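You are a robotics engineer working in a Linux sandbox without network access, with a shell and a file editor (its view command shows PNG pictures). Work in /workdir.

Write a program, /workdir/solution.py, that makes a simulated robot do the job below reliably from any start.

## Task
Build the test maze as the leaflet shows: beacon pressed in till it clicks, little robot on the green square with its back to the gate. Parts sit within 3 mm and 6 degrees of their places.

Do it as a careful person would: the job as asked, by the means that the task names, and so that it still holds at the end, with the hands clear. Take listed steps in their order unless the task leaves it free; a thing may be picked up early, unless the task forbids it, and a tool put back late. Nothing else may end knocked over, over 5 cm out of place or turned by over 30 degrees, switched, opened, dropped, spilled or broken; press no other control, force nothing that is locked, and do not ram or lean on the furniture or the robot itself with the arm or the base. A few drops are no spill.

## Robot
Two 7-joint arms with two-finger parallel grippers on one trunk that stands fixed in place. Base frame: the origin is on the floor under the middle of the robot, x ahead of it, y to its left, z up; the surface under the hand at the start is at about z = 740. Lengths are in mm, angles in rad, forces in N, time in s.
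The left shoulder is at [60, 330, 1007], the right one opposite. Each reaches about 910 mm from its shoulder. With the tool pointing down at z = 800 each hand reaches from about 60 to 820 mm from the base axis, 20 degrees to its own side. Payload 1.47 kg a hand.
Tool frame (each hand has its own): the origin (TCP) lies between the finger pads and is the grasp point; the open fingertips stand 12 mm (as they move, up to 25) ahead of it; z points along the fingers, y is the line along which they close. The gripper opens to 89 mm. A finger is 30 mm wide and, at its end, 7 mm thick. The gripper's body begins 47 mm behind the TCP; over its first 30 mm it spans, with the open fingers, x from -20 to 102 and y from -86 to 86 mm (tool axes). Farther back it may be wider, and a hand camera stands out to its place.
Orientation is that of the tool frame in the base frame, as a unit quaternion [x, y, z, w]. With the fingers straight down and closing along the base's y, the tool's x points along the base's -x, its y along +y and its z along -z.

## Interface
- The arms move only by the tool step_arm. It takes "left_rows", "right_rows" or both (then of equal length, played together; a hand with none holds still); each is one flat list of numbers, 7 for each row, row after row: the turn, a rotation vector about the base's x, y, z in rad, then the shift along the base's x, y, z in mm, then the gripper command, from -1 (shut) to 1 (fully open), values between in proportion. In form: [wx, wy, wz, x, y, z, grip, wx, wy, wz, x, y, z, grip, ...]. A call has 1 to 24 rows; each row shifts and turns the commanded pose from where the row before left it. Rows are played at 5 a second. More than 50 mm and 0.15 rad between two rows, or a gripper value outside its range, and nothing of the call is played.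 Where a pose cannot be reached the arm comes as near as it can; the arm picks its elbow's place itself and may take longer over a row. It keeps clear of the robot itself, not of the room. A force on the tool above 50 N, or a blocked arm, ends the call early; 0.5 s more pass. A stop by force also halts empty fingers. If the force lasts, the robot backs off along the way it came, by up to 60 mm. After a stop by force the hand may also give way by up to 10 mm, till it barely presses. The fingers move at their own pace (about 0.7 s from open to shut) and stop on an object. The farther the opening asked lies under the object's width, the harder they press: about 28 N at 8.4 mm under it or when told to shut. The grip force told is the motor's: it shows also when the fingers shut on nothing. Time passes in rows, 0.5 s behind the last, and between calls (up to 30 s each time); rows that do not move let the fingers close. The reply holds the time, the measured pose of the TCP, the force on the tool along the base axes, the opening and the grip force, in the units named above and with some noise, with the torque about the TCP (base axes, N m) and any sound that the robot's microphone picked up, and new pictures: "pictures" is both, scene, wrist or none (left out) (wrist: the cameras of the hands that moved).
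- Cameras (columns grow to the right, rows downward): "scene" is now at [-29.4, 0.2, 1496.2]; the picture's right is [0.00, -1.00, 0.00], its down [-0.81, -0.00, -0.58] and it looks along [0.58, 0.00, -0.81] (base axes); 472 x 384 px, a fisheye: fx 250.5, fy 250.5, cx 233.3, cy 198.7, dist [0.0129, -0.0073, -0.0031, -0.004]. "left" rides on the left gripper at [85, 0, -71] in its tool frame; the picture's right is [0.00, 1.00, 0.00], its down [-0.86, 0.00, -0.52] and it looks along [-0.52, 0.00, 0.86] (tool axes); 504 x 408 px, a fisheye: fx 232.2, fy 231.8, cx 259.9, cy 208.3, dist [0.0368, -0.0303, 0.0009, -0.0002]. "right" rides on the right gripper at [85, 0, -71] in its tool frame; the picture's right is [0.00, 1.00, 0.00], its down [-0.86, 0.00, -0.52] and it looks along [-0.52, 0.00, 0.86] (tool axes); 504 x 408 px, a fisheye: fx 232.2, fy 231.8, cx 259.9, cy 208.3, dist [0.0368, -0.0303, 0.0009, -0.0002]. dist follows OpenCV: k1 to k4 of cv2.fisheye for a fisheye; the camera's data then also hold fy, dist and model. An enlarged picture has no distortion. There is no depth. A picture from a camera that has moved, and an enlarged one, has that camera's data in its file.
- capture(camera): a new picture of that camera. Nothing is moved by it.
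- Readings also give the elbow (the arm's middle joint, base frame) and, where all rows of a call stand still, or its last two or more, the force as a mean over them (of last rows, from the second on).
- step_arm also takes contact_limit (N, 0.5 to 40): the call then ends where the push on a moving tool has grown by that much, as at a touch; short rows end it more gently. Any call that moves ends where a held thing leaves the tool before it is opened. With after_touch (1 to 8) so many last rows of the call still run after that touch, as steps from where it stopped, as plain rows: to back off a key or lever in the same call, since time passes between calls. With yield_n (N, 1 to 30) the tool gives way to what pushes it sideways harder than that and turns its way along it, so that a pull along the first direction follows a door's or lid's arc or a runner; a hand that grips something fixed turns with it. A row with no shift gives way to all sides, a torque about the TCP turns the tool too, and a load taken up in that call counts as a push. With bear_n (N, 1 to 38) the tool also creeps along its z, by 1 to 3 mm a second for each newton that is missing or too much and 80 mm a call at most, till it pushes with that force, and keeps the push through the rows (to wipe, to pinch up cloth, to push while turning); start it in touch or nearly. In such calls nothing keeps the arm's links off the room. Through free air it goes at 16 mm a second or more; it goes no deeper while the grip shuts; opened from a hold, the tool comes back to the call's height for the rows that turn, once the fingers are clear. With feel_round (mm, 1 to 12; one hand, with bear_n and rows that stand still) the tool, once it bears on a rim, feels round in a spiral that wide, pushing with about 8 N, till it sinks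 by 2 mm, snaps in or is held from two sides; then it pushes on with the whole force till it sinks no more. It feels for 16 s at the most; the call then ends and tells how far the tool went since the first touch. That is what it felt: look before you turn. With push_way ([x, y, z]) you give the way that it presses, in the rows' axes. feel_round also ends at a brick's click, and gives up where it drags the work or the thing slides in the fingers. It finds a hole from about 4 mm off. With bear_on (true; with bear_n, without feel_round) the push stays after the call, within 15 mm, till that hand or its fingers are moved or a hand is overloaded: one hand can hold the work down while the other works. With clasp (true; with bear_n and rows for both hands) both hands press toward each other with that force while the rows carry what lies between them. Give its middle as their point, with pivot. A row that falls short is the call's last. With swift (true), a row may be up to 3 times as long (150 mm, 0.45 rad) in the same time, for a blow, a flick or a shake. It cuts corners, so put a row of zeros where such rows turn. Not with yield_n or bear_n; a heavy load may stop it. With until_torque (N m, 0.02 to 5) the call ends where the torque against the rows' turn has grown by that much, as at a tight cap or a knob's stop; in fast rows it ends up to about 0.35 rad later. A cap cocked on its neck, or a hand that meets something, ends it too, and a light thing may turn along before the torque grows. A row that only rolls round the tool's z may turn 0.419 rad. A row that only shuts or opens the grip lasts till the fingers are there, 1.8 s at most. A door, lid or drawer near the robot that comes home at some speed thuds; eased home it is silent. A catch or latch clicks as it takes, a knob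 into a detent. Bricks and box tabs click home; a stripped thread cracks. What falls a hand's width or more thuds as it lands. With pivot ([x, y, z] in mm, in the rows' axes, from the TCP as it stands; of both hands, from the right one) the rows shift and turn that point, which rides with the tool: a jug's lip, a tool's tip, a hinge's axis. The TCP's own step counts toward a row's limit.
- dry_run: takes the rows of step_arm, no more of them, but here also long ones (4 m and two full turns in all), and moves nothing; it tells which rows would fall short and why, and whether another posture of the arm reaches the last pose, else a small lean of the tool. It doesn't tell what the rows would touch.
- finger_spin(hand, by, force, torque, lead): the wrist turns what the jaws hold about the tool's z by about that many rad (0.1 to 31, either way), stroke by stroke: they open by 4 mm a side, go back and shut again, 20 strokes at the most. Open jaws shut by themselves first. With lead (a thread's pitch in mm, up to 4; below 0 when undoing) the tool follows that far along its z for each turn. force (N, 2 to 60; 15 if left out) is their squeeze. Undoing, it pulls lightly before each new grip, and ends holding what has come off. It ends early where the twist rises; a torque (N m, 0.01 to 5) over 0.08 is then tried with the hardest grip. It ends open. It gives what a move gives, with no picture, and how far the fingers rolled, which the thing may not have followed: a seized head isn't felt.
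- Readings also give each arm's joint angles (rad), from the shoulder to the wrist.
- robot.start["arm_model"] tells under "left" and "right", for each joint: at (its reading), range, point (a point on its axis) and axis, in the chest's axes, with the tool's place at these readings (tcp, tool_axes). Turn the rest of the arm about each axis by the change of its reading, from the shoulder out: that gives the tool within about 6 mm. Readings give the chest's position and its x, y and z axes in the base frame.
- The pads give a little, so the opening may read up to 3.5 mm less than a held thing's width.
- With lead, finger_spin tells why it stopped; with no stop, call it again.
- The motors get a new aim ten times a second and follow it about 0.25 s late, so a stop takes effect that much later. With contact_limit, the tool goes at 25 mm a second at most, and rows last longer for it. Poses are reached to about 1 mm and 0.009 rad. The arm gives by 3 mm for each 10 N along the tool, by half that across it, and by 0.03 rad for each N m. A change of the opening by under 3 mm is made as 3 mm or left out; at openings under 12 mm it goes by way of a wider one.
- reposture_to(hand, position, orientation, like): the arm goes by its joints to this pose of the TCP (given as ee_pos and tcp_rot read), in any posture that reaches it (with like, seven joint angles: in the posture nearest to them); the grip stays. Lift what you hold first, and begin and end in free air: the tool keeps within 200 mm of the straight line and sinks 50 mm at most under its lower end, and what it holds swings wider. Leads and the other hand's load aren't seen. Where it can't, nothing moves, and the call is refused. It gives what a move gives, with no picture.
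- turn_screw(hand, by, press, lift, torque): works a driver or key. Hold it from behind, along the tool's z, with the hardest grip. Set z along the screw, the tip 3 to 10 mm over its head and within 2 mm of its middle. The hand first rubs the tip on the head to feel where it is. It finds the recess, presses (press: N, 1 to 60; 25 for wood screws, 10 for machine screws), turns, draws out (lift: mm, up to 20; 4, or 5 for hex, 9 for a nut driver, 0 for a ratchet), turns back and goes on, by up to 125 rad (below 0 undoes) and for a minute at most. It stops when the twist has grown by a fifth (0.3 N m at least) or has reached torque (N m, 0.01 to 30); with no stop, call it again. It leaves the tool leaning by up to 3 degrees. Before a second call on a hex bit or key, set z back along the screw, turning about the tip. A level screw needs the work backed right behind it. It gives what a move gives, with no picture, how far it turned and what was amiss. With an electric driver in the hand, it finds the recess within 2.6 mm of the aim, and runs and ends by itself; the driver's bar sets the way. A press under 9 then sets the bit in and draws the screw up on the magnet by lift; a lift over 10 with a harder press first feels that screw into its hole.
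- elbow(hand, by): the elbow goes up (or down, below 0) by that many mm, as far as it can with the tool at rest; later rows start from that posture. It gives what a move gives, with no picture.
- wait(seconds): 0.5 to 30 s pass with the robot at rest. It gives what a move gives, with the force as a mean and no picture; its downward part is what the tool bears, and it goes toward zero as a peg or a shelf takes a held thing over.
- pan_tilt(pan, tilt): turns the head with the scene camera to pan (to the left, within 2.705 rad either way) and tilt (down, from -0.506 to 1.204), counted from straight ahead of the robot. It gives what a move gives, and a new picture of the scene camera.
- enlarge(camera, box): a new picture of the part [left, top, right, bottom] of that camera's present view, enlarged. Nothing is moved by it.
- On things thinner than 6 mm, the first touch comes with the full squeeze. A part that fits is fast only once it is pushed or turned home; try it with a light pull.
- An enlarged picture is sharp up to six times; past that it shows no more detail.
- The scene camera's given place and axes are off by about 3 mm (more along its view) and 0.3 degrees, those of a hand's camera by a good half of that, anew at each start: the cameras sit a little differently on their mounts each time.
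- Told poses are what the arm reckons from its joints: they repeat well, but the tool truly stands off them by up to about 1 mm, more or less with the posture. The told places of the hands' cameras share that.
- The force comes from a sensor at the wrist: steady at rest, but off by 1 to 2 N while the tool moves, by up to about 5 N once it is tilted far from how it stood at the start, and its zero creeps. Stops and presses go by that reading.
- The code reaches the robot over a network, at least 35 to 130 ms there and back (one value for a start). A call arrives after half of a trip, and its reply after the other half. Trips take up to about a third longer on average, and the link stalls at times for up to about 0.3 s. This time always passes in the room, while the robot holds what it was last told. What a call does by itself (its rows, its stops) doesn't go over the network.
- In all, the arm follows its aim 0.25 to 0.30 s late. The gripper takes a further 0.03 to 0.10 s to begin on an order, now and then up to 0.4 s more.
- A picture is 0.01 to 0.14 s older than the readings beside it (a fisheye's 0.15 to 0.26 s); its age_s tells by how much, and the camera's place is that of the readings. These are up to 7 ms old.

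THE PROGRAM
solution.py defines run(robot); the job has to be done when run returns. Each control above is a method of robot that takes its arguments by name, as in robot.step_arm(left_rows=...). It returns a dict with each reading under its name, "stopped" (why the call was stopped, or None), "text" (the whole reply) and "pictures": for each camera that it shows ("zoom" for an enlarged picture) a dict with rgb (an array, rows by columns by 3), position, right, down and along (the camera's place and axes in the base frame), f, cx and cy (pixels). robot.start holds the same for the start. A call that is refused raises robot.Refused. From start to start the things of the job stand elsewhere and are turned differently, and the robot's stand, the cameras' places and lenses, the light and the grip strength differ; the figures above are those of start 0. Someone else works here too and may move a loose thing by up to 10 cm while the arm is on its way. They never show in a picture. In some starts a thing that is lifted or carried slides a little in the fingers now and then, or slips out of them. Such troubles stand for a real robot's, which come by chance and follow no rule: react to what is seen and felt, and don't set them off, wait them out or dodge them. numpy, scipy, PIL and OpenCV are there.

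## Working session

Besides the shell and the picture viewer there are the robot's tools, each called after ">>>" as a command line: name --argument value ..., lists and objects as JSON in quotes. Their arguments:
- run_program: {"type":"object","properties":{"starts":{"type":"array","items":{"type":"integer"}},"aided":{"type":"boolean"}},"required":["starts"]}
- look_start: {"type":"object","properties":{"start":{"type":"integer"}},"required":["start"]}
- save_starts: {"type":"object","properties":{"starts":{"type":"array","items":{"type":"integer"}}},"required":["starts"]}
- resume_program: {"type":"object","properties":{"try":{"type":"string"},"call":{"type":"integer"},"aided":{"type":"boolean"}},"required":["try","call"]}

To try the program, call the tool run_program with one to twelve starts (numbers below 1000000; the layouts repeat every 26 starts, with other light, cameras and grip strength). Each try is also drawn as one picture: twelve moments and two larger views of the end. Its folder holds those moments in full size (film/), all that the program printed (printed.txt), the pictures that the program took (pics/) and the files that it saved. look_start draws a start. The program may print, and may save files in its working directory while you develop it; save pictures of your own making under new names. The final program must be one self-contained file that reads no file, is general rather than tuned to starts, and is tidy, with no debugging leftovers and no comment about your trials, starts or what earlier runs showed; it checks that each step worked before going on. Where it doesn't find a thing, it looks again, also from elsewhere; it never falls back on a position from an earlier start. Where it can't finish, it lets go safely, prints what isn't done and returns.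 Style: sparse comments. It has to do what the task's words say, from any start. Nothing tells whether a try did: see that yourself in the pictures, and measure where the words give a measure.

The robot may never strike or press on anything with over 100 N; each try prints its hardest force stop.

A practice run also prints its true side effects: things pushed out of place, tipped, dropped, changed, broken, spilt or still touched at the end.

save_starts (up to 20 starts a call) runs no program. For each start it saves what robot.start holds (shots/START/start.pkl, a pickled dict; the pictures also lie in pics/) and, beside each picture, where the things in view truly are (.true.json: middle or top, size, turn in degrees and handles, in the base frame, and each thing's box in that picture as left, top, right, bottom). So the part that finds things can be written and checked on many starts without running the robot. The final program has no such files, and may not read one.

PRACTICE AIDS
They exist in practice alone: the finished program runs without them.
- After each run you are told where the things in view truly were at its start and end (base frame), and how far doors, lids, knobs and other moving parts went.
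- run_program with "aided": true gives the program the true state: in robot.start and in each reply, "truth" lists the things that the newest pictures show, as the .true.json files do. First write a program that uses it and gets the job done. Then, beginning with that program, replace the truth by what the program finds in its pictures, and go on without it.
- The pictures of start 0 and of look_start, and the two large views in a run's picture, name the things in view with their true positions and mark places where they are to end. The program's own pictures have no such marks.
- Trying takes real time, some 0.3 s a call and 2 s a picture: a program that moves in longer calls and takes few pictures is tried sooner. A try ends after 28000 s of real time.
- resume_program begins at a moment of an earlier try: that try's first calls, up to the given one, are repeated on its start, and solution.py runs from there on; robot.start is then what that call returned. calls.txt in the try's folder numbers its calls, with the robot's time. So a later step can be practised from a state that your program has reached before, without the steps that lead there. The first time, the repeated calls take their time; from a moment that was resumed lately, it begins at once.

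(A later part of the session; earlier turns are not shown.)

>>> run_program --starts '[1020,1021,1022,1023,1024,1025,1026,1027,1028,1029,1030,1031]'

```text
start 1020: the program ran to its end; ended at 882 s after 563 calls; force stops 0; side effects: none; picture: runs/060_start1020/film.png
truly, at the start (base frame, mm): maze post middle [477.0, 379.0, 763.0], turned -88.0 degrees; maze post middle [561.0, 311.0, 748.0], turned -16.0 degrees; maze post middle [729.0, 344.0, 763.0], turned -134.0 degrees; maze post middle [569.0, 530.0, 763.0], turned 99.0 degrees; maze post middle [717.0, 298.0, 763.0], turned 80.0 degrees; maze post middle [527.0, 502.0, 763.0], turned 78.0 degrees; maze wall middle [537.0, -134.0, 758.0], turned 1.0 degrees; maze wall middle [724.0, -320.0, 758.0], turned -17.0 degrees; maze wall middle [611.0, -316.0, 758.0], turned -32.0 degrees; maze wall middle [358.0, 29.0, 758.0], turned -20.0 degrees; maze wall middle [853.0, -232.0, 758.0], turned 85.0 degrees; maze wall middle [797.0, -265.0, 758.0], turned -114.0 degrees; green gate middle [416.0, -160.0, 758.0], turned 0.0 degrees; little robot middle [700.0, 568.0, 766.0], turned -45.0 degrees; beacon middle [397.0, 303.0, 752.0], turned -28.0 degrees; post holder middle [600.0, 400.0, 748.0], turned -90.0 degrees
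truly, at the end (base frame, mm): maze post middle [574.0, 100.0, 768.0], turned -90.0 degrees; maze post middle [658.0, 16.0, 768.0], turned 90.0 degrees; maze post middle [658.0, 100.0, 768.0], turned -90.0 degrees; maze post middle [574.0, 184.0, 768.0], turned 90.0 degrees; maze post middle [574.0, 16.0, 768.0], turned 0.0 degrees; maze post middle [658.0, 184.0, 768.0], turned 90.0 degrees; maze wall middle [532.0, 183.0, 773.0], turned 0.0 degrees; maze wall middle [617.0, 100.0, 773.0], turned 0.0 degrees; maze wall middle [575.0, 58.0, 773.0], turned 90.0 degrees; maze wall middle [659.0, 226.0, 773.0], turned 90.0 degrees; maze wall middle [658.0, -26.0, 773.0], turned -90.0 degrees; maze wall middle [659.0, 142.0, 773.0], turned -90.0 degrees; green gate middle [490.0, 226.0, 773.0], turned -90.0 degrees; little robot middle [533.0, 226.0, 781.0], turned -90.0 degrees; beacon middle [700.0, 226.0, 781.0], turned -169.0 degrees
The post slipped out.
The wall slipped out.
The wall slipped out.

start 1021: the program ran to its end; ended at 952 s after 576 calls; force stops 0; side effects: none; picture: runs/060_start1021/film.png
truly, at the start (base frame, mm): maze post middle [553.0, 448.0, 763.0], turned 9.0 degrees; maze post middle [702.0, 546.0, 763.0], turned -108.0 degrees; maze post middle [701.0, 268.0, 763.0], turned -66.0 degrees; maze post middle [740.0, 467.0, 763.0], turned -23.0 degrees; maze post middle [640.0, 457.0, 763.0], turned 139.0 degrees; maze post middle [781.0, -52.0, 763.0], turned 88.0 degrees; maze wall middle [470.0, -317.0, 745.0], turned 170.0 degrees; maze wall middle [414.0, 65.0, 758.0], turned 26.0 degrees; maze wall middle [835.0, -159.0, 758.0], turned -95.0 degrees; maze wall middle [396.0, -124.0, 758.0], turned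 -45.0 degrees; maze wall middle [898.0, -238.0, 758.0], turned -114.0 degrees; maze wall middle [568.0, -380.0, 758.0], turned -70.0 degrees; green gate middle [616.0, -175.0, 765.0], turned -83.0 degrees; little robot middle [790.0, 406.0, 766.0], turned 173.0 degrees; beacon middle [377.0, 257.0, 752.0], turned 92.0 degrees; wall holder middle [615.0, -250.0, 747.0], turned -90.0 degrees
truly, at the end (base frame, mm): maze post middle [658.0, 50.0, 768.0], turned 0.0 degrees; maze post middle [574.0, 134.0, 768.0], turned -90.0 degrees; maze post middle [574.0, -34.0, 768.0], turned 0.0 degrees; maze post middle [658.0, 134.0, 768.0], turned 0.0 degrees; maze post middle [574.0, 50.0, 768.0], turned 90.0 degrees; maze post middle [658.0, -34.0, 768.0], turned 90.0 degrees; maze wall middle [658.0, -76.0, 773.0], turned -90.0 degrees; maze wall middle [658.0, 176.0, 773.0], turned 90.0 degrees; maze wall middle [617.0, 50.0, 773.0], turned 0.0 degrees; maze wall middle [533.0, 134.0, 773.0], turned 0.0 degrees; maze wall middle [575.0, 8.0, 773.0], turned 90.0 degrees; maze wall middle [659.0, 92.0, 773.0], turned 90.0 degrees; green gate middle [490.0, 176.0, 773.0], turned -90.0 degrees; little robot middle [533.0, 177.0, 781.0], turned -90.0 degrees; beacon middle [700.0, 176.0, 781.0], turned -120.0 degrees
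The wall slipped out.

start 1022: the program ran to its end; ended at 1105 s after 650 calls; force stops 0; side effects: none; picture: runs/060_start1022/film.png
truly, at the start (base frame, mm): maze post middle [577.0, 467.0, 763.0], turned 73.0 degrees; maze post middle [622.0, 217.0, 763.0], turned 28.0 degrees; maze post middle [407.0, -20.0, 763.0], turned 45.0 degrees; maze post middle [428.0, 356.0, 763.0], turned -85.0 degrees; maze post middle [427.0, 175.0, 763.0], turned -16.0 degrees; maze post middle [510.0, 513.0, 763.0], turned -2.0 degrees; maze wall middle [351.0, -146.0, 758.0], turned 17.0 degrees; maze wall middle [672.0, -438.0, 758.0], turned 90.0 degrees; maze wall middle [534.0, -370.0, 745.0], turned -170.0 degrees; maze wall middle [780.0, -168.0, 758.0], turned 109.0 degrees; maze wall middle [811.0, -281.0, 758.0], turned -1.0 degrees; maze wall middle [527.0, -403.0, 758.0], turned 4.0 degrees; green gate middle [374.0, -352.0, 758.0], turned 143.0 degrees; little robot middle [354.0, 144.0, 766.0], turned 17.0 degrees; beacon middle [658.0, 0.0, 781.0], turned 60.0 degrees; post holder middle [600.0, 300.0, 748.0], turned -90.0 degrees
truly, at the end (base frame, mm): maze post middle [658.0, 84.0, 768.0], turned 90.0 degrees; maze post middle [658.0, 0.0, 768.0], turned 90.0 degrees; maze post middle [658.0, -84.0, 768.0], turned -90.0 degrees; maze post middle [574.0, 0.0, 768.0], turned -88.0 degrees; maze post middle [574.0, -84.0, 768.0], turned -90.0 degrees; maze post middle [574.0, 84.0, 768.0], turned 0.0 degrees; maze wall middle [659.0, 126.0, 773.0], turned 90.0 degrees; maze wall middle [575.0, -42.0, 773.0], turned -90.0 degrees; maze wall middle [658.0, -126.0, 773.0], turned -90.0 degrees; maze wall middle [617.0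, 0.0, 773.0], turned -1.0 degrees; maze wall middle [659.0, 42.0, 773.0], turned 90.0 degrees; maze wall middle [533.0, 84.0, 773.0], turned 0.0 degrees; green gate middle [490.0, 126.0, 773.0], turned 90.0 degrees; little robot middle [533.0, 126.0, 781.0], turned -90.0 degrees; beacon middle [700.0, 126.0, 781.0], turned 160.0 degrees
No way was found to bring a wall.
No way was found to bring a wall.

start 1023: the program ran to its end; ended at 1082 s after 623 calls; force stops 0; side effects: none; picture: runs/060_start1023/film.png
truly, at the start (base frame, mm): maze post middle [376.0, 324.0, 763.0], turned 68.0 degrees; maze post middle [396.0, 21.0, 763.0], turned -17.0 degrees; maze post middle [407.0, 170.0, 763.0], turned 24.0 degrees; maze post middle [769.0, 302.0, 763.0], turned -112.0 degrees; maze post middle [471.0, 317.0, 763.0], turned 159.0 degrees; maze post middle [532.0, 347.0, 763.0], turned 18.0 degrees; maze wall middle [336.0, -390.0, 758.0], turned 155.0 degrees; maze wall middle [414.0, -199.0, 758.0], turned -79.0 degrees; maze wall middle [527.0, -429.0, 758.0], turned -137.0 degrees; maze wall middle [770.0, -254.0, 758.0], turned -173.0 degrees; maze wall middle [647.0, -457.0, 758.0], turned -17.0 degrees; maze wall middle [885.0, -303.0, 758.0], turned -112.0 degrees; green gate middle [440.0, -351.0, 758.0], turned 112.0 degrees; little robot middle [389.0, 252.0, 766.0], turned 176.0 degrees; beacon middle [578.0, 151.0, 752.0], turned -102.0 degrees; wall holder middle [615.0, -350.0, 747.0], turned -90.0 degrees
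truly, at the end (base frame, mm): maze post middle [658.0, 34.0, 768.0], turned 180.0 degrees; maze post middle [658.0, -134.0, 768.0], turned -179.0 degrees; maze post middle [574.0, -134.0, 768.0], turned 0.0 degrees; maze post middle [658.0, -50.0, 768.0], turned -90.0 degrees; maze post middle [574.0, -50.0, 768.0], turned -180.0 degrees; maze post middle [574.0, 34.0, 768.0], turned 0.0 degrees; maze wall middle [532.0, 34.0, 773.0], turned 0.0 degrees; maze wall middle [659.0, -8.0, 773.0], turned -90.0 degrees; maze wall middle [658.0, 76.0, 773.0], turned -90.0 degrees; maze wall middle [617.0, -50.0, 773.0], turned 0.0 degrees; maze wall middle [658.0, -176.0, 773.0], turned 90.0 degrees; maze wall middle [574.0, -92.0, 773.0], turned -89.0 degrees; green gate middle [490.0, 76.0, 773.0], turned -90.0 degrees; little robot middle [532.0, 76.0, 781.0], turned -90.0 degrees; beacon middle [700.0, 76.0, 781.0], turned -169.0 degrees
The wall slipped out.

start 1024: the program ran to its end; ended at 1302 s after 764 calls; force stops 0; side effects: none; picture: runs/060_start1024/film.png
truly, at the start (base frame, mm): maze post middle [602.0, 392.0, 763.0], turned 58.0 degrees; maze post middle [532.0, 430.0, 763.0], turned -30.0 degrees; maze post middle [736.0, 245.0, 763.0], turned 23.0 degrees; maze post middle [463.0, 442.0, 763.0], turned 0.0 degrees; maze post middle [419.0, 102.0, 763.0], turned 51.0 degrees; maze post middle [623.0, 206.0, 766.0], turned 52.0 degrees; maze wall middle [543.0, -217.0, 758.0], turned 17.0 degrees; maze wall middle [394.0, -329.0, 758.0], turned 91.0 degrees; maze wall middle [717.0, -210.0, 758.0], turned 6.0 degrees; maze wall middle [394.0, -180.0, 758.0], turned 140.0 degrees; maze wall middle [753.0, -335.0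, 766.0], turned -176.0 degrees; maze wall middle [713.0, -408.0, 758.0], turned -163.0 degrees; green gate middle [400.0, -80.0, 758.0], turned -91.0 degrees; little robot middle [653.0, 491.0, 766.0], turned -14.0 degrees; beacon middle [780.0, 160.0, 752.0], turned -94.0 degrees; post holder middle [600.0, 300.0, 748.0], turned -90.0 degrees
truly, at the end (base frame, mm): maze post middle [658.0, 84.0, 768.0], turned 0.0 degrees; maze post middle [574.0, 84.0, 768.0], turned 0.0 degrees; maze post middle [574.0, 0.0, 768.0], turned 0.0 degrees; maze post middle [658.0, 0.0, 768.0], turned -90.0 degrees; maze post middle [658.0, -84.0, 768.0], turned -90.0 degrees; maze post middle [574.0, -84.0, 768.0], turned 89.0 degrees; maze wall middle [659.0, 43.0, 773.0], turned 90.0 degrees; maze wall middle [617.0, 0.0, 773.0], turned 180.0 degrees; maze wall middle [532.0, 84.0, 773.0], turned 0.0 degrees; maze wall middle [658.0, 126.0, 773.0], turned 90.0 degrees; maze wall middle [658.0, -125.0, 773.0], turned 90.0 degrees; maze wall middle [575.0, -42.0, 773.0], turned -90.0 degrees; green gate middle [490.0, 126.0, 773.0], turned 90.0 degrees; little robot middle [533.0, 126.0, 781.0], turned -90.0 degrees; beacon middle [700.0, 126.0, 781.0], turned 159.0 degrees
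The post slipped out.
The wall slipped out.
The wall slipped out.
The wall slipped out.
The wall slipped out.

start 1025: the program ran to its end; ended at 949 s after 558 calls; force stops 0; side effects: none; picture: runs/060_start1025/film.png
truly, at the start (base frame, mm): maze post middle [569.0, 329.0, 763.0], turned 28.0 degrees; maze post middle [802.0, 150.0, 763.0], turned -149.0 degrees; maze post middle [462.0, 189.0, 763.0], turned 153.0 degrees; maze post middle [443.0, 81.0, 763.0], turned 128.0 degrees; maze post middle [795.0, 197.0, 763.0], turned 173.0 degrees; maze post middle [759.0, 115.0, 763.0], turned 65.0 degrees; maze wall middle [589.0, -325.0, 758.0], turned -23.0 degrees; maze wall middle [691.0, -315.0, 758.0], turned -139.0 degrees; maze wall middle [375.0, -202.0, 758.0], turned -99.0 degrees; maze wall middle [412.0, -451.0, 758.0], turned 6.0 degrees; maze wall middle [642.0, -531.0, 758.0], turned 120.0 degrees; maze wall middle [876.0, -440.0, 758.0], turned -118.0 degrees; green gate middle [506.0, -319.0, 745.0], turned 32.0 degrees; little robot middle [375.0, -21.0, 766.0], turned 71.0 degrees; beacon middle [439.0, 233.0, 752.0], turned -171.0 degrees; post holder middle [600.0, 200.0, 748.0], turned -90.0 degrees
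truly, at the end (base frame, mm): maze post middle [574.0, -16.0, 768.0], turned 0.0 degrees; maze post middle [658.0, -100.0, 768.0], turned -90.0 degrees; maze post middle [574.0, -100.0, 768.0], turned 90.0 degrees; maze post middle [658.0, -184.0, 768.0], turned 90.0 degrees; maze post middle [658.0, -16.0, 768.0], turned -180.0 degrees; maze post middle [574.0, -184.0, 768.0], turned 0.0 degrees; maze wall middle [659.0, -57.0, 773.0], turned 90.0 degrees; maze wall middle [532.0, -16.0, 773.0], turned -180.0 degrees; maze wall middle [658.0, 26.0, 773.0], turned -90.0 degrees; maze wall middle [574.0, -141.0, 773.0], turned 91.0 degrees; maze wall middle [658.0, -225.0, 773.0], turned -90.0 degrees; maze wall middle [617.0, -100.0, 773.0], turned 0.0 degrees; green gate middle [489.0, 26.0, 773.0], turned -90.0 degrees; little robot middle [534.0, 25.0, 781.0], turned -90.0 degrees; beacon middle [700.0, 26.0, 781.0], turned -180.0 degrees

start 1026: the program ran to its end; ended at 973 s after 572 calls; force stops 0; side effects: none; picture: runs/060_start1026/film.png
truly, at the start (base frame, mm): maze post middle [778.0, 445.0, 763.0], turned 125.0 degrees; maze post middle [532.0, 557.0, 763.0], turned 26.0 degrees; maze post middle [549.0, 448.0, 763.0], turned -61.0 degrees; maze post middle [335.0, 367.0, 763.0], turned 141.0 degrees; maze post middle [345.0, 85.0, 763.0], turned 29.0 degrees; maze post middle [435.0, -25.0, 763.0], turned 92.0 degrees; maze wall middle [484.0, -157.0, 758.0], turned 157.0 degrees; maze wall middle [443.0, -253.0, 762.0], turned 22.0 degrees; maze wall middle [594.0, -183.0, 745.0], turned 174.0 degrees; maze wall middle [469.0, -319.0, 758.0], turned 179.0 degrees; maze wall middle [696.0, -161.0, 758.0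], turned 35.0 degrees; maze wall middle [631.0, -347.0, 758.0], turned 73.0 degrees; green gate middle [338.0, -28.0, 758.0], turned -153.0 degrees; little robot middle [326.0, 179.0, 766.0], turned -53.0 degrees; beacon middle [644.0, 275.0, 752.0], turned 61.0 degrees; post holder middle [600.0, 350.0, 748.0], turned -90.0 degrees
truly, at the end (base frame, mm): maze post middle [574.0, 50.0, 768.0], turned 0.0 degrees; maze post middle [574.0, 134.0, 768.0], turned 0.0 degrees; maze post middle [658.0, 134.0, 768.0], turned -91.0 degrees; maze post middle [658.0, 50.0, 768.0], turned -90.0 degrees; maze post middle [574.0, -34.0, 768.0], turned 179.0 degrees; maze post middle [658.0, -34.0, 768.0], turned 0.0 degrees; maze wall middle [659.0, 176.0, 773.0], turned 90.0 degrees; maze wall middle [658.0, 91.0, 773.0], turned -90.0 degrees; maze wall middle [616.0, 50.0, 773.0], turned 180.0 degrees; maze wall middle [574.0, 8.0, 773.0], turned -89.0 degrees; maze wall middle [532.0, 134.0, 773.0], turned 0.0 degrees; maze wall middle [659.0, -76.0, 773.0], turned 90.0 degrees; green gate middle [490.0, 176.0, 773.0], turned 90.0 degrees; little robot middle [533.0, 176.0, 781.0], turned -90.0 degrees; beacon middle [700.0, 176.0, 781.0], turned 80.0 degrees

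start 1027: the program ran to its end; ended at 963 s after 591 calls; force stops 0; side effects: none; picture: runs/060_start1027/film.png
truly, at the start (base frame, mm): maze post middle [476.0, 402.0, 763.0], turned -177.0 degrees; maze post middle [765.0, 306.0, 763.0], turned 81.0 degrees; maze post middle [734.0, 239.0, 763.0], turned 158.0 degrees; maze post middle [404.0, -4.0, 763.0], turned 169.0 degrees; maze post middle [387.0, 188.0, 763.0], turned 37.0 degrees; maze post middle [608.0, 420.0, 763.0], turned 61.0 degrees; maze wall middle [460.0, -460.0, 758.0], turned -127.0 degrees; maze wall middle [785.0, -356.0, 745.0], turned 75.0 degrees; maze wall middle [728.0, -273.0, 758.0], turned -166.0 degrees; maze wall middle [689.0, -499.0, 758.0], turned 36.0 degrees; maze wall middle [567.0, -300.0, 765.0], turned 60.0 degrees; maze wall middle [906.0, -340.0, 758.0], turned -133.0 degrees; green gate middle [368.0, -181.0, 758.0], turned 100.0 degrees; little robot middle [431.0, 288.0, 766.0], turned -129.0 degrees; beacon middle [638.0, 324.0, 752.0], turned -2.0 degrees; wall holder middle [615.0, -350.0, 747.0], turned -90.0 degrees
truly, at the end (base frame, mm): maze post middle [658.0, 34.0, 768.0], turned 180.0 degrees; maze post middle [574.0, -50.0, 768.0], turned 0.0 degrees; maze post middle [658.0, -50.0, 768.0], turned 180.0 degrees; maze post middle [658.0, -134.0, 768.0], turned 0.0 degrees; maze post middle [574.0, -134.0, 768.0], turned -2.0 degrees; maze post middle [574.0, 34.0, 768.0], turned 90.0 degrees; maze wall middle [658.0, -9.0, 773.0], turned 90.0 degrees; maze wall middle [617.0, -50.0, 773.0], turned 180.0 degrees; maze wall middle [659.0, 76.0, 773.0], turned -90.0 degrees; maze wall middle [658.0, -176.0, 773.0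], turned 90.0 degrees; maze wall middle [532.0, 34.0, 773.0], turned 0.0 degrees; maze wall middle [574.0, -92.0, 773.0], turned 91.0 degrees; green gate middle [490.0, 76.0, 773.0], turned 90.0 degrees; little robot middle [533.0, 76.0, 781.0], turned -90.0 degrees; beacon middle [700.0, 76.0, 781.0], turned -155.0 degrees

start 1028: the program ran to its end; ended at 1097 s after 642 calls; force stops 0; side effects: none; picture: runs/060_start1028/film.png
truly, at the start (base frame, mm): maze post middle [424.0, 410.0, 763.0], turned 33.0 degrees; maze post middle [767.0, 273.0, 763.0], turned 140.0 degrees; maze post middle [359.0, 352.0, 763.0], turned 5.0 degrees; maze post middle [368.0, 234.0, 763.0], turned 91.0 degrees; maze post middle [813.0, 347.0, 763.0], turned 122.0 degrees; maze post middle [624.0, 452.0, 763.0], turned 46.0 degrees; maze wall middle [734.0, -328.0, 763.0], turned 128.0 degrees; maze wall middle [402.0, 18.0, 758.0], turned 3.0 degrees; maze wall middle [526.0, -195.0, 762.0], turned 100.0 degrees; maze wall middle [405.0, -304.0, 758.0], turned -16.0 degrees; maze wall middle [793.0, -154.0, 745.0], turned 99.0 degrees; maze wall middle [783.0, 76.0, 758.0], turned 99.0 degrees; green gate middle [356.0, -113.0, 758.0], turned 39.0 degrees; little robot middle [668.0, 525.0, 766.0], turned -108.0 degrees; beacon middle [704.0, 447.0, 752.0], turned 158.0 degrees; wall holder middle [623.0, -265.0, 747.0], turned -88.0 degrees
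truly, at the end (base frame, mm): maze post middle [658.0, 134.0, 768.0], turned -90.0 degrees; maze post middle [574.0, -34.0, 768.0], turned 89.0 degrees; maze post middle [574.0, 50.0, 768.0], turned 90.0 degrees; maze post middle [658.0, -34.0, 768.0], turned 0.0 degrees; maze post middle [658.0, 50.0, 768.0], turned 90.0 degrees; maze post middle [574.0, 134.0, 768.0], turned 0.0 degrees; maze wall middle [574.0, 8.0, 773.0], turned -89.0 degrees; maze wall middle [659.0, 92.0, 773.0], turned 90.0 degrees; maze wall middle [659.0, 176.0, 773.0], turned 90.0 degrees; maze wall middle [658.0, -76.0, 773.0], turned 90.0 degrees; maze wall middle [617.0, 50.0, 773.0], turned 0.0 degrees; maze wall middle [532.0, 133.0, 773.0], turned 0.0 degrees; green gate middle [490.0, 176.0, 773.0], turned 90.0 degrees; little robot middle [533.0, 176.0, 781.0], turned -90.0 degrees; beacon middle [700.0, 176.0, 781.0], turned 155.0 degrees

start 1029: the program ran to its end; ended at 941 s after 582 calls; force stops 0; side effects: none; picture: runs/060_start1029/film.png
truly, at the start (base frame, mm): maze post middle [398.0, 321.0, 763.0], turned -104.0 degrees; maze post middle [418.0, 414.0, 763.0], turned 67.0 degrees; maze post middle [467.0, 237.0, 763.0], turned 165.0 degrees; maze post middle [593.0, 398.0, 763.0], turned -140.0 degrees; maze post middle [739.0, 239.0, 763.0], turned 174.0 degrees; maze post middle [769.0, 171.0, 763.0], turned -153.0 degrees; maze wall middle [831.0, -350.0, 758.0], turned -85.0 degrees; maze wall middle [477.0, -447.0, 758.0], turned -174.0 degrees; maze wall middle [656.0, -467.0, 758.0], turned 5.0 degrees; maze wall middle [382.0, -148.0, 758.0], turned 159.0 degrees; maze wall middle [586.0, -265.0, 758.0], turned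 -45.0 degrees; maze wall middle [793.0, -431.0, 758.0], turned 152.0 degrees; green gate middle [330.0, -303.0, 758.0], turned 31.0 degrees; little robot middle [725.0, 440.0, 766.0], turned 87.0 degrees; wall holder middle [615.0, -350.0, 747.0], turned -90.0 degrees; post holder middle [600.0, 250.0, 748.0], turned -90.0 degrees
truly, at the end (base frame, mm): maze post middle [574.0, -50.0, 768.0], turned -90.0 degrees; maze post middle [574.0, 34.0, 768.0], turned 90.0 degrees; maze post middle [574.0, -134.0, 768.0], turned 89.0 degrees; maze post middle [658.0, 34.0, 768.0], turned -180.0 degrees; maze post middle [658.0, -50.0, 768.0], turned -180.0 degrees; maze post middle [658.0, -134.0, 768.0], turned -180.0 degrees; maze wall middle [617.0, -50.0, 773.0], turned -180.0 degrees; maze wall middle [574.0, -92.0, 773.0], turned -89.0 degrees; maze wall middle [658.0, -176.0, 773.0], turned 90.0 degrees; maze wall middle [659.0, 76.0, 773.0], turned -90.0 degrees; maze wall middle [532.0, 34.0, 773.0], turned 0.0 degrees; maze wall middle [659.0, -8.0, 773.0], turned -90.0 degrees; green gate middle [490.0, 76.0, 773.0], turned 90.0 degrees; little robot middle [533.0, 75.0, 781.0], turned -90.0 degrees; beacon middle [700.0, 76.0, 781.0], turned 148.0 degrees
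The hand fell short.

start 1030: the program ran to its end; ended at 1087 s after 667 calls; force stops 0; side effects: none; picture: runs/060_start1030/film.png
truly, at the start (base frame, mm): maze post middle [698.0, 465.0, 763.0], turned 67.0 degrees; maze post middle [755.0, 284.0, 763.0], turned 55.0 degrees; maze post middle [802.0, 354.0, 763.0], turned 101.0 degrees; maze post middle [461.0, 353.0, 763.0], turned -66.0 degrees; maze post middle [374.0, 142.0, 763.0], turned 147.0 degrees; maze post middle [760.0, 204.0, 763.0], turned -19.0 degrees; maze wall middle [533.0, -391.0, 762.0], turned -129.0 degrees; maze wall middle [394.0, -376.0, 758.0], turned -167.0 degrees; maze wall middle [868.0, -275.0, 758.0], turned 177.0 degrees; maze wall middle [667.0, -224.0, 758.0], turned 59.0 degrees; maze wall middle [392.0, -219.0, 758.0], turned -12.0 degrees; maze wall middle [549.0, -256.0, 763.0], turned -53.0 degrees; green gate middle [398.0, 36.0, 758.0], turned 22.0 degrees; little robot middle [633.0, 507.0, 766.0], turned 170.0 degrees; beacon middle [591.0, 420.0, 752.0], turned -68.0 degrees; post holder middle [600.0, 300.0, 748.0], turned -90.0 degrees
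truly, at the end (base frame, mm): maze post middle [574.0, 0.0, 768.0], turned 91.0 degrees; maze post middle [658.0, 84.0, 768.0], turned 90.0 degrees; maze post middle [574.0, 84.0, 768.0], turned -90.0 degrees; maze post middle [574.0, -84.0, 768.0], turned 0.0 degrees; maze post middle [658.0, 0.0, 768.0], turned -90.0 degrees; maze wall middle [575.0, -42.0, 773.0], turned -90.0 degrees; maze wall middle [617.0, 0.0, 773.0], turned -1.0 degrees; maze wall middle [658.0, -126.0, 773.0], turned -90.0 degrees; maze wall middle [533.0, 84.0, 773.0], turned 0.0 degrees; maze wall middle [658.0, 126.0, 773.0], turned 91.0 degrees; maze wall middle [658.0, 42.0, 773.0], turned -89.0 degrees; green gate middle [490.0, 126.0, 773.0], turned -90.0 degrees; little robot middle [533.0, 126.0, 781.0], turned -90.0 degrees; beacon middle [700.0, 126.0, 781.0], turned 178.0 degrees
The post slipped out.
The post slipped out.

start 1031: the program ran to its end; ended at 992 s after 634 calls; force stops 0; side effects: none; picture: runs/060_start1031/film.png
truly, at the start (base frame, mm): maze post middle [764.0, 343.0, 763.0], turned 109.0 degrees; maze post middle [431.0, 137.0, 763.0], turned 169.0 degrees; maze post middle [669.0, 387.0, 763.0], turned 9.0 degrees; maze post middle [859.0, 248.0, 763.0], turned 12.0 degrees; maze post middle [411.0, 232.0, 763.0], turned 92.0 degrees; maze post middle [336.0, 381.0, 763.0], turned 155.0 degrees; maze wall middle [440.0, -112.0, 758.0], turned 127.0 degrees; maze wall middle [337.0, -222.0, 758.0], turned -89.0 degrees; maze wall middle [412.0, -337.0, 758.0], turned -137.0 degrees; maze wall middle [824.0, -288.0, 758.0], turned -111.0 degrees; maze wall middle [694.0, -396.0, 758.0], turned 142.0 degrees; maze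 wall middle [516.0, -221.0, 758.0], turned 40.0 degrees; green gate middle [627.0, -223.0, 764.0], turned -90.0 degrees; little robot middle [579.0, 416.0, 766.0], turned -45.0 degrees; beacon middle [514.0, 223.0, 752.0], turned -145.0 degrees; post holder middle [600.0, 300.0, 748.0], turned -90.0 degrees
truly, at the end (base frame, mm): maze post middle [574.0, 0.0, 768.0], turned 0.0 degrees; maze post middle [658.0, -84.0, 768.0], turned 90.0 degrees; maze post middle [574.0, 84.0, 768.0], turned 0.0 degrees; maze post middle [658.0, 0.0, 768.0], turned -90.0 degrees; maze post middle [574.0, -84.0, 768.0], turned 1.0 degrees; maze post middle [658.0, 84.0, 768.0], turned -90.0 degrees; maze wall middle [658.0, 126.0, 773.0], turned 90.0 degrees; maze wall middle [659.0, 43.0, 773.0], turned -90.0 degrees; maze wall middle [573.0, -41.0, 773.0], turned -90.0 degrees; maze wall middle [616.0, 0.0, 773.0], turned 179.0 degrees; maze wall middle [659.0, -126.0, 773.0], turned -90.0 degrees; maze wall middle [532.0, 84.0, 773.0], turned 0.0 degrees; green gate middle [490.0, 126.0, 773.0], turned -90.0 degrees; little robot middle [533.0, 125.0, 781.0], turned -90.0 degrees; beacon middle [700.0, 126.0, 781.0], turned -153.0 degrees
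The wall does not go in.
The gate sits badly in the hand.
```

```bash
cd /workdir; export OMP_NUM_THREADS=1; python3 dev/endcheck.py 060_start1020:616:100 060_start1021:616:50 060_start1022:616:0 060_start1023:616:-50 060_start1024:616:0 060_start1025:616:-100; cp pics/m.png pics/m_a.png; python3 dev/endcheck.py 060_start1026:616:50 060_start1027:616:-50 060_start1028:616:50 060_start1029:616:-50 060_start1030:616:0 060_start1031:616:0; cp pics/m.png pics/m_b.png
```

```text
(no output)
```

View /workdir/pics/m_a.png

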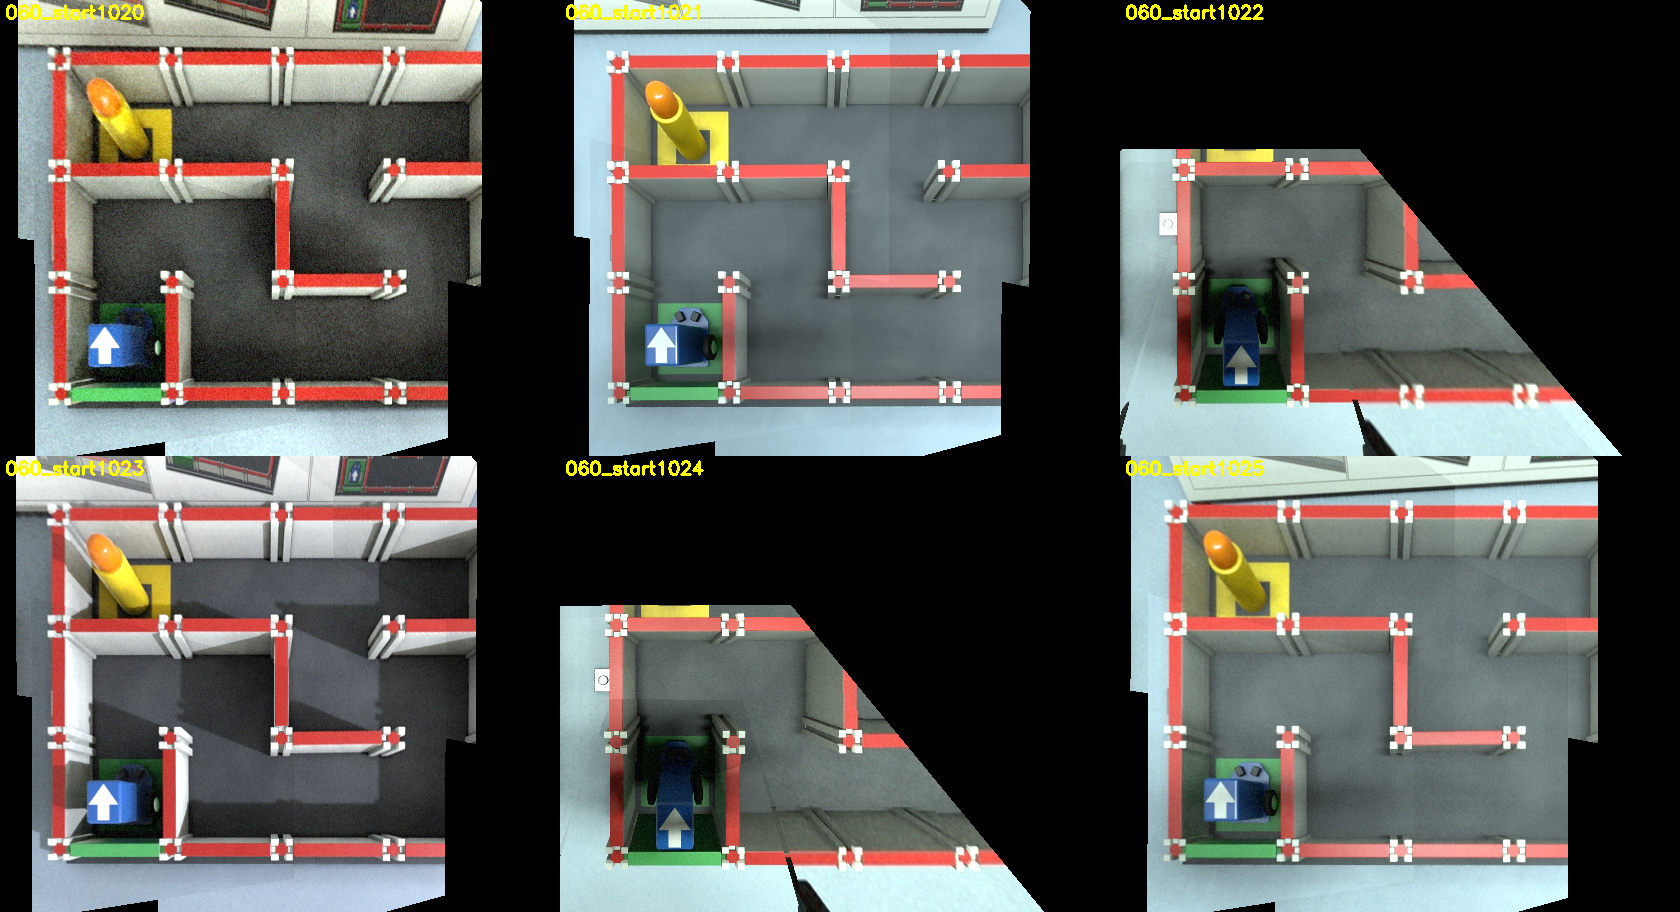

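View /workdir/pics/m_b.png

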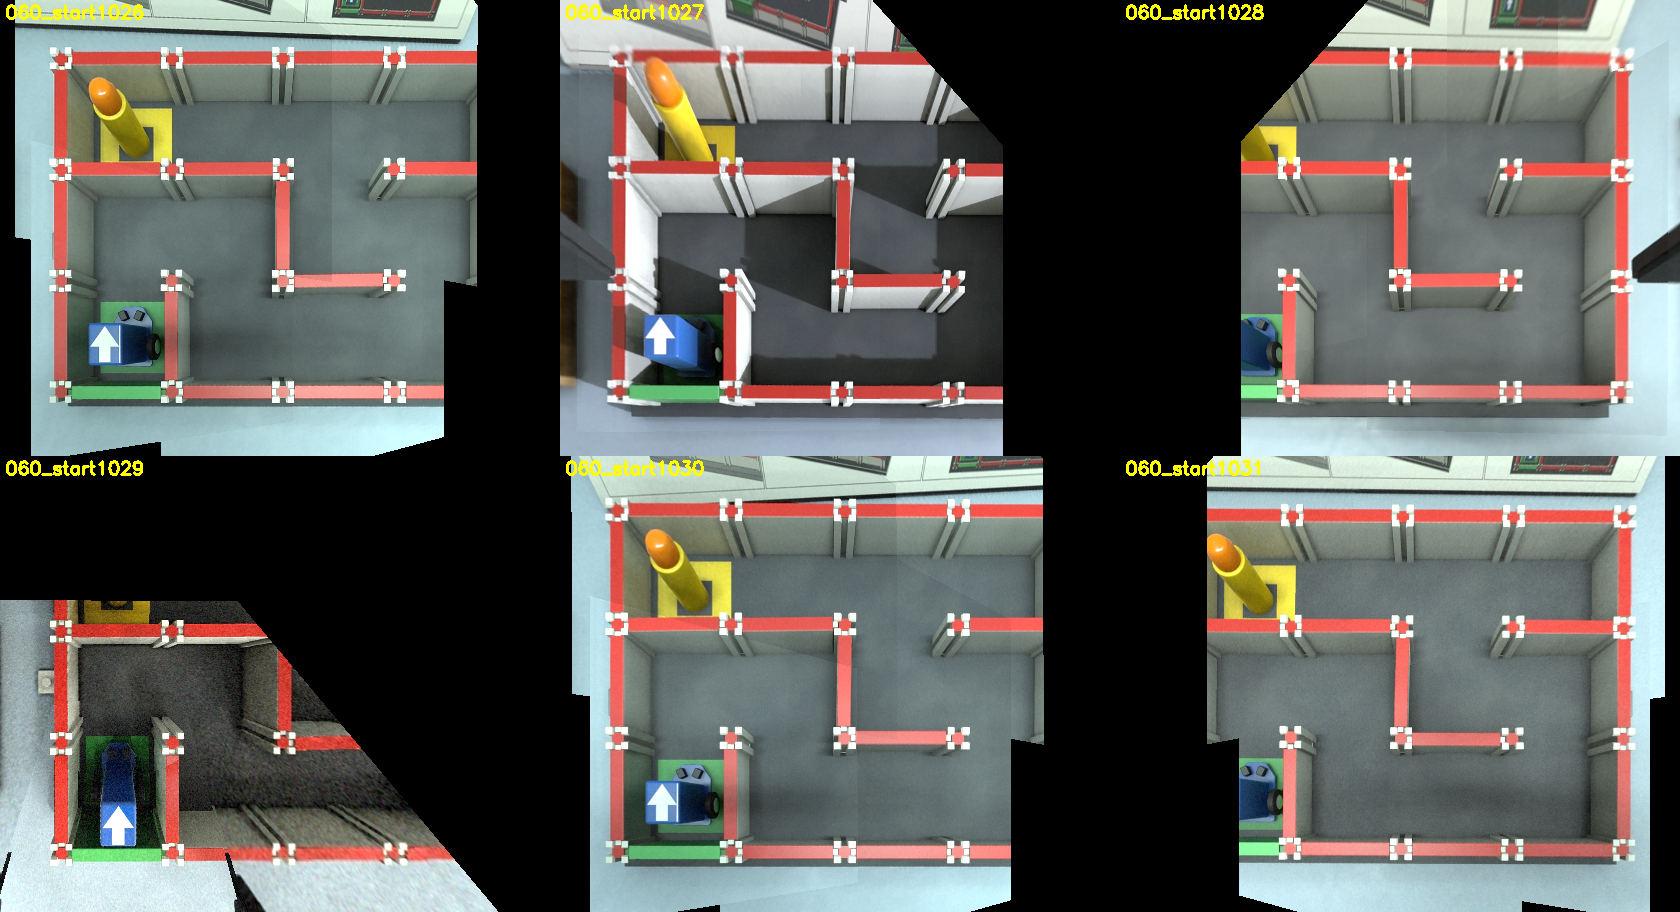

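View /workdir/runs/060_start1030/film.png

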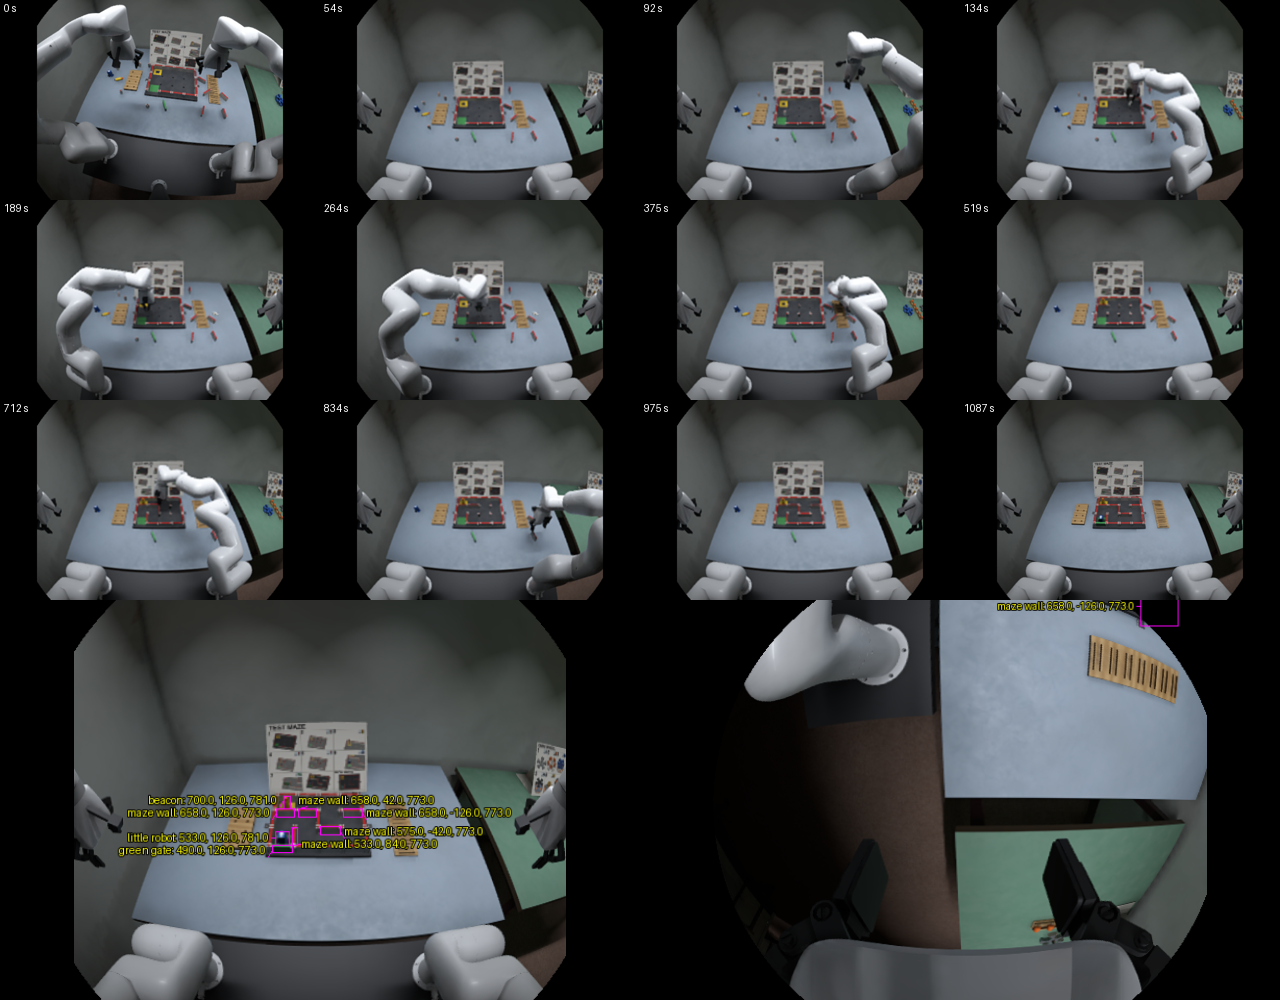

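```bash
cd /workdir; head -30 solution.py; grep -n "#" solution.py | cut -c1-140; grep -n -i "trial\b\|start [0-9]\|debug\|truth\|pickle\|json\|imwrite\|imread" solution.py | head
```

```text
"""Builds the test maze from its leaflet: posts, beacon, walls, little robot, gate."""
import collections
import contextlib
import itertools
import re

import cv2
import numpy as np
from scipy.spatial import ConvexHull
from scipy.spatial.transform import Rotation

X, Y, Z = np.eye(3)
HANDS = ('left', 'right')
RNG = np.random.default_rng(0)


# ---------------------------------------------------------------- frames

def frame(p=(0, 0, 0), R=None):
    """A 4 x 4 pose, or a stack of them."""
    p = np.asarray(p, float)
    R = np.eye(3) if R is None else np.asarray(R)
    T = np.zeros(np.broadcast_shapes(p.shape[:-1], R.shape[:-2]) + (4, 4))
    T[..., :3, :3], T[..., :3, 3], T[..., 3, 3] = R, p, 1
    return T


def rotation(vector):
    vector = np.asarray(vector, float)
    return Rotation.from_rotvec(vector.reshape(-1, 3)).as_matrix().reshape(vector.shape + (3,))
17:# ---------------------------------------------------------------- frames
118:# ---------------------------------------------------------------- shapes
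419:# ---------------------------------------------------------------- pictures
568:        # A part can lie on a square of its own colour, so edges there always count.
595:# ---------------------------------------------------------------- fitting shapes to pictures
793:# ---------------------------------------------------------------- the arm and the hand
939:# ---------------------------------------------------------------- what stands on the table
1202:        # The little robot hides much of itself, so each of its rests gets its own search.
1284:        # Only the little robot is free to slide; it stands level, and its edges show less well.
1347:# ---------------------------------------------------------------- the robot
1381:        # The beacon's catch snaps as it takes and pops as it lets go.
1445:        # Rows count in tenths of a millimetre.
1528:# ---------------------------------------------------------------- choosing grasps and places
1530:# Where the pads can take a part: a frame whose y is the closing line, the width, the half sizes, a cost,
1531:# whether they meet it askew, and the angle by which it then swings round as the fingers shut.
1547:# The grips by which a part may be fitted into its place.
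1553:# The table stands in a corner: the room's walls, with a margin, from the board's middle.
1556:# How far each finger may stand off a part, what that costs, and the least room that it must leave.
1730:        # Where the fingers need the room, a part that is laid down is let go a few millimetres above the table.
1894:# ---------------------------------------------------------------- the job
1897:# How far each part goes down into the board or between its posts.
1899:# A wall's way into its grooves: shift toward the leading end, height over the posts, and that end's dip in degrees.
1925:    # ------------------------------------------------------------ moving
2039:    # ------------------------------------------------------------ looking
2171:    # ------------------------------------------------------------ taking and setting down
2240:        # The fingers spring as they open, so at the gate the hand first leans away from the little robot.
2286:    # ------------------------------------------------------------ fitting parts in
2437:    # ------------------------------------------------------------ the order of work
2468:        # Nothing can be brought as things lie, so such a part or a neighbour is first moved into the open.
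1190:            trials.sort(key=lambda trial: -trial[0])
1686:            trial = unless(free > least, penalty + 5 * ramp(free, 8, 0) ** 2)
1687:            better = trial < cost[todo]
1688:            best[todo[better]], cost[todo[better]] = gap, trial[better]
```

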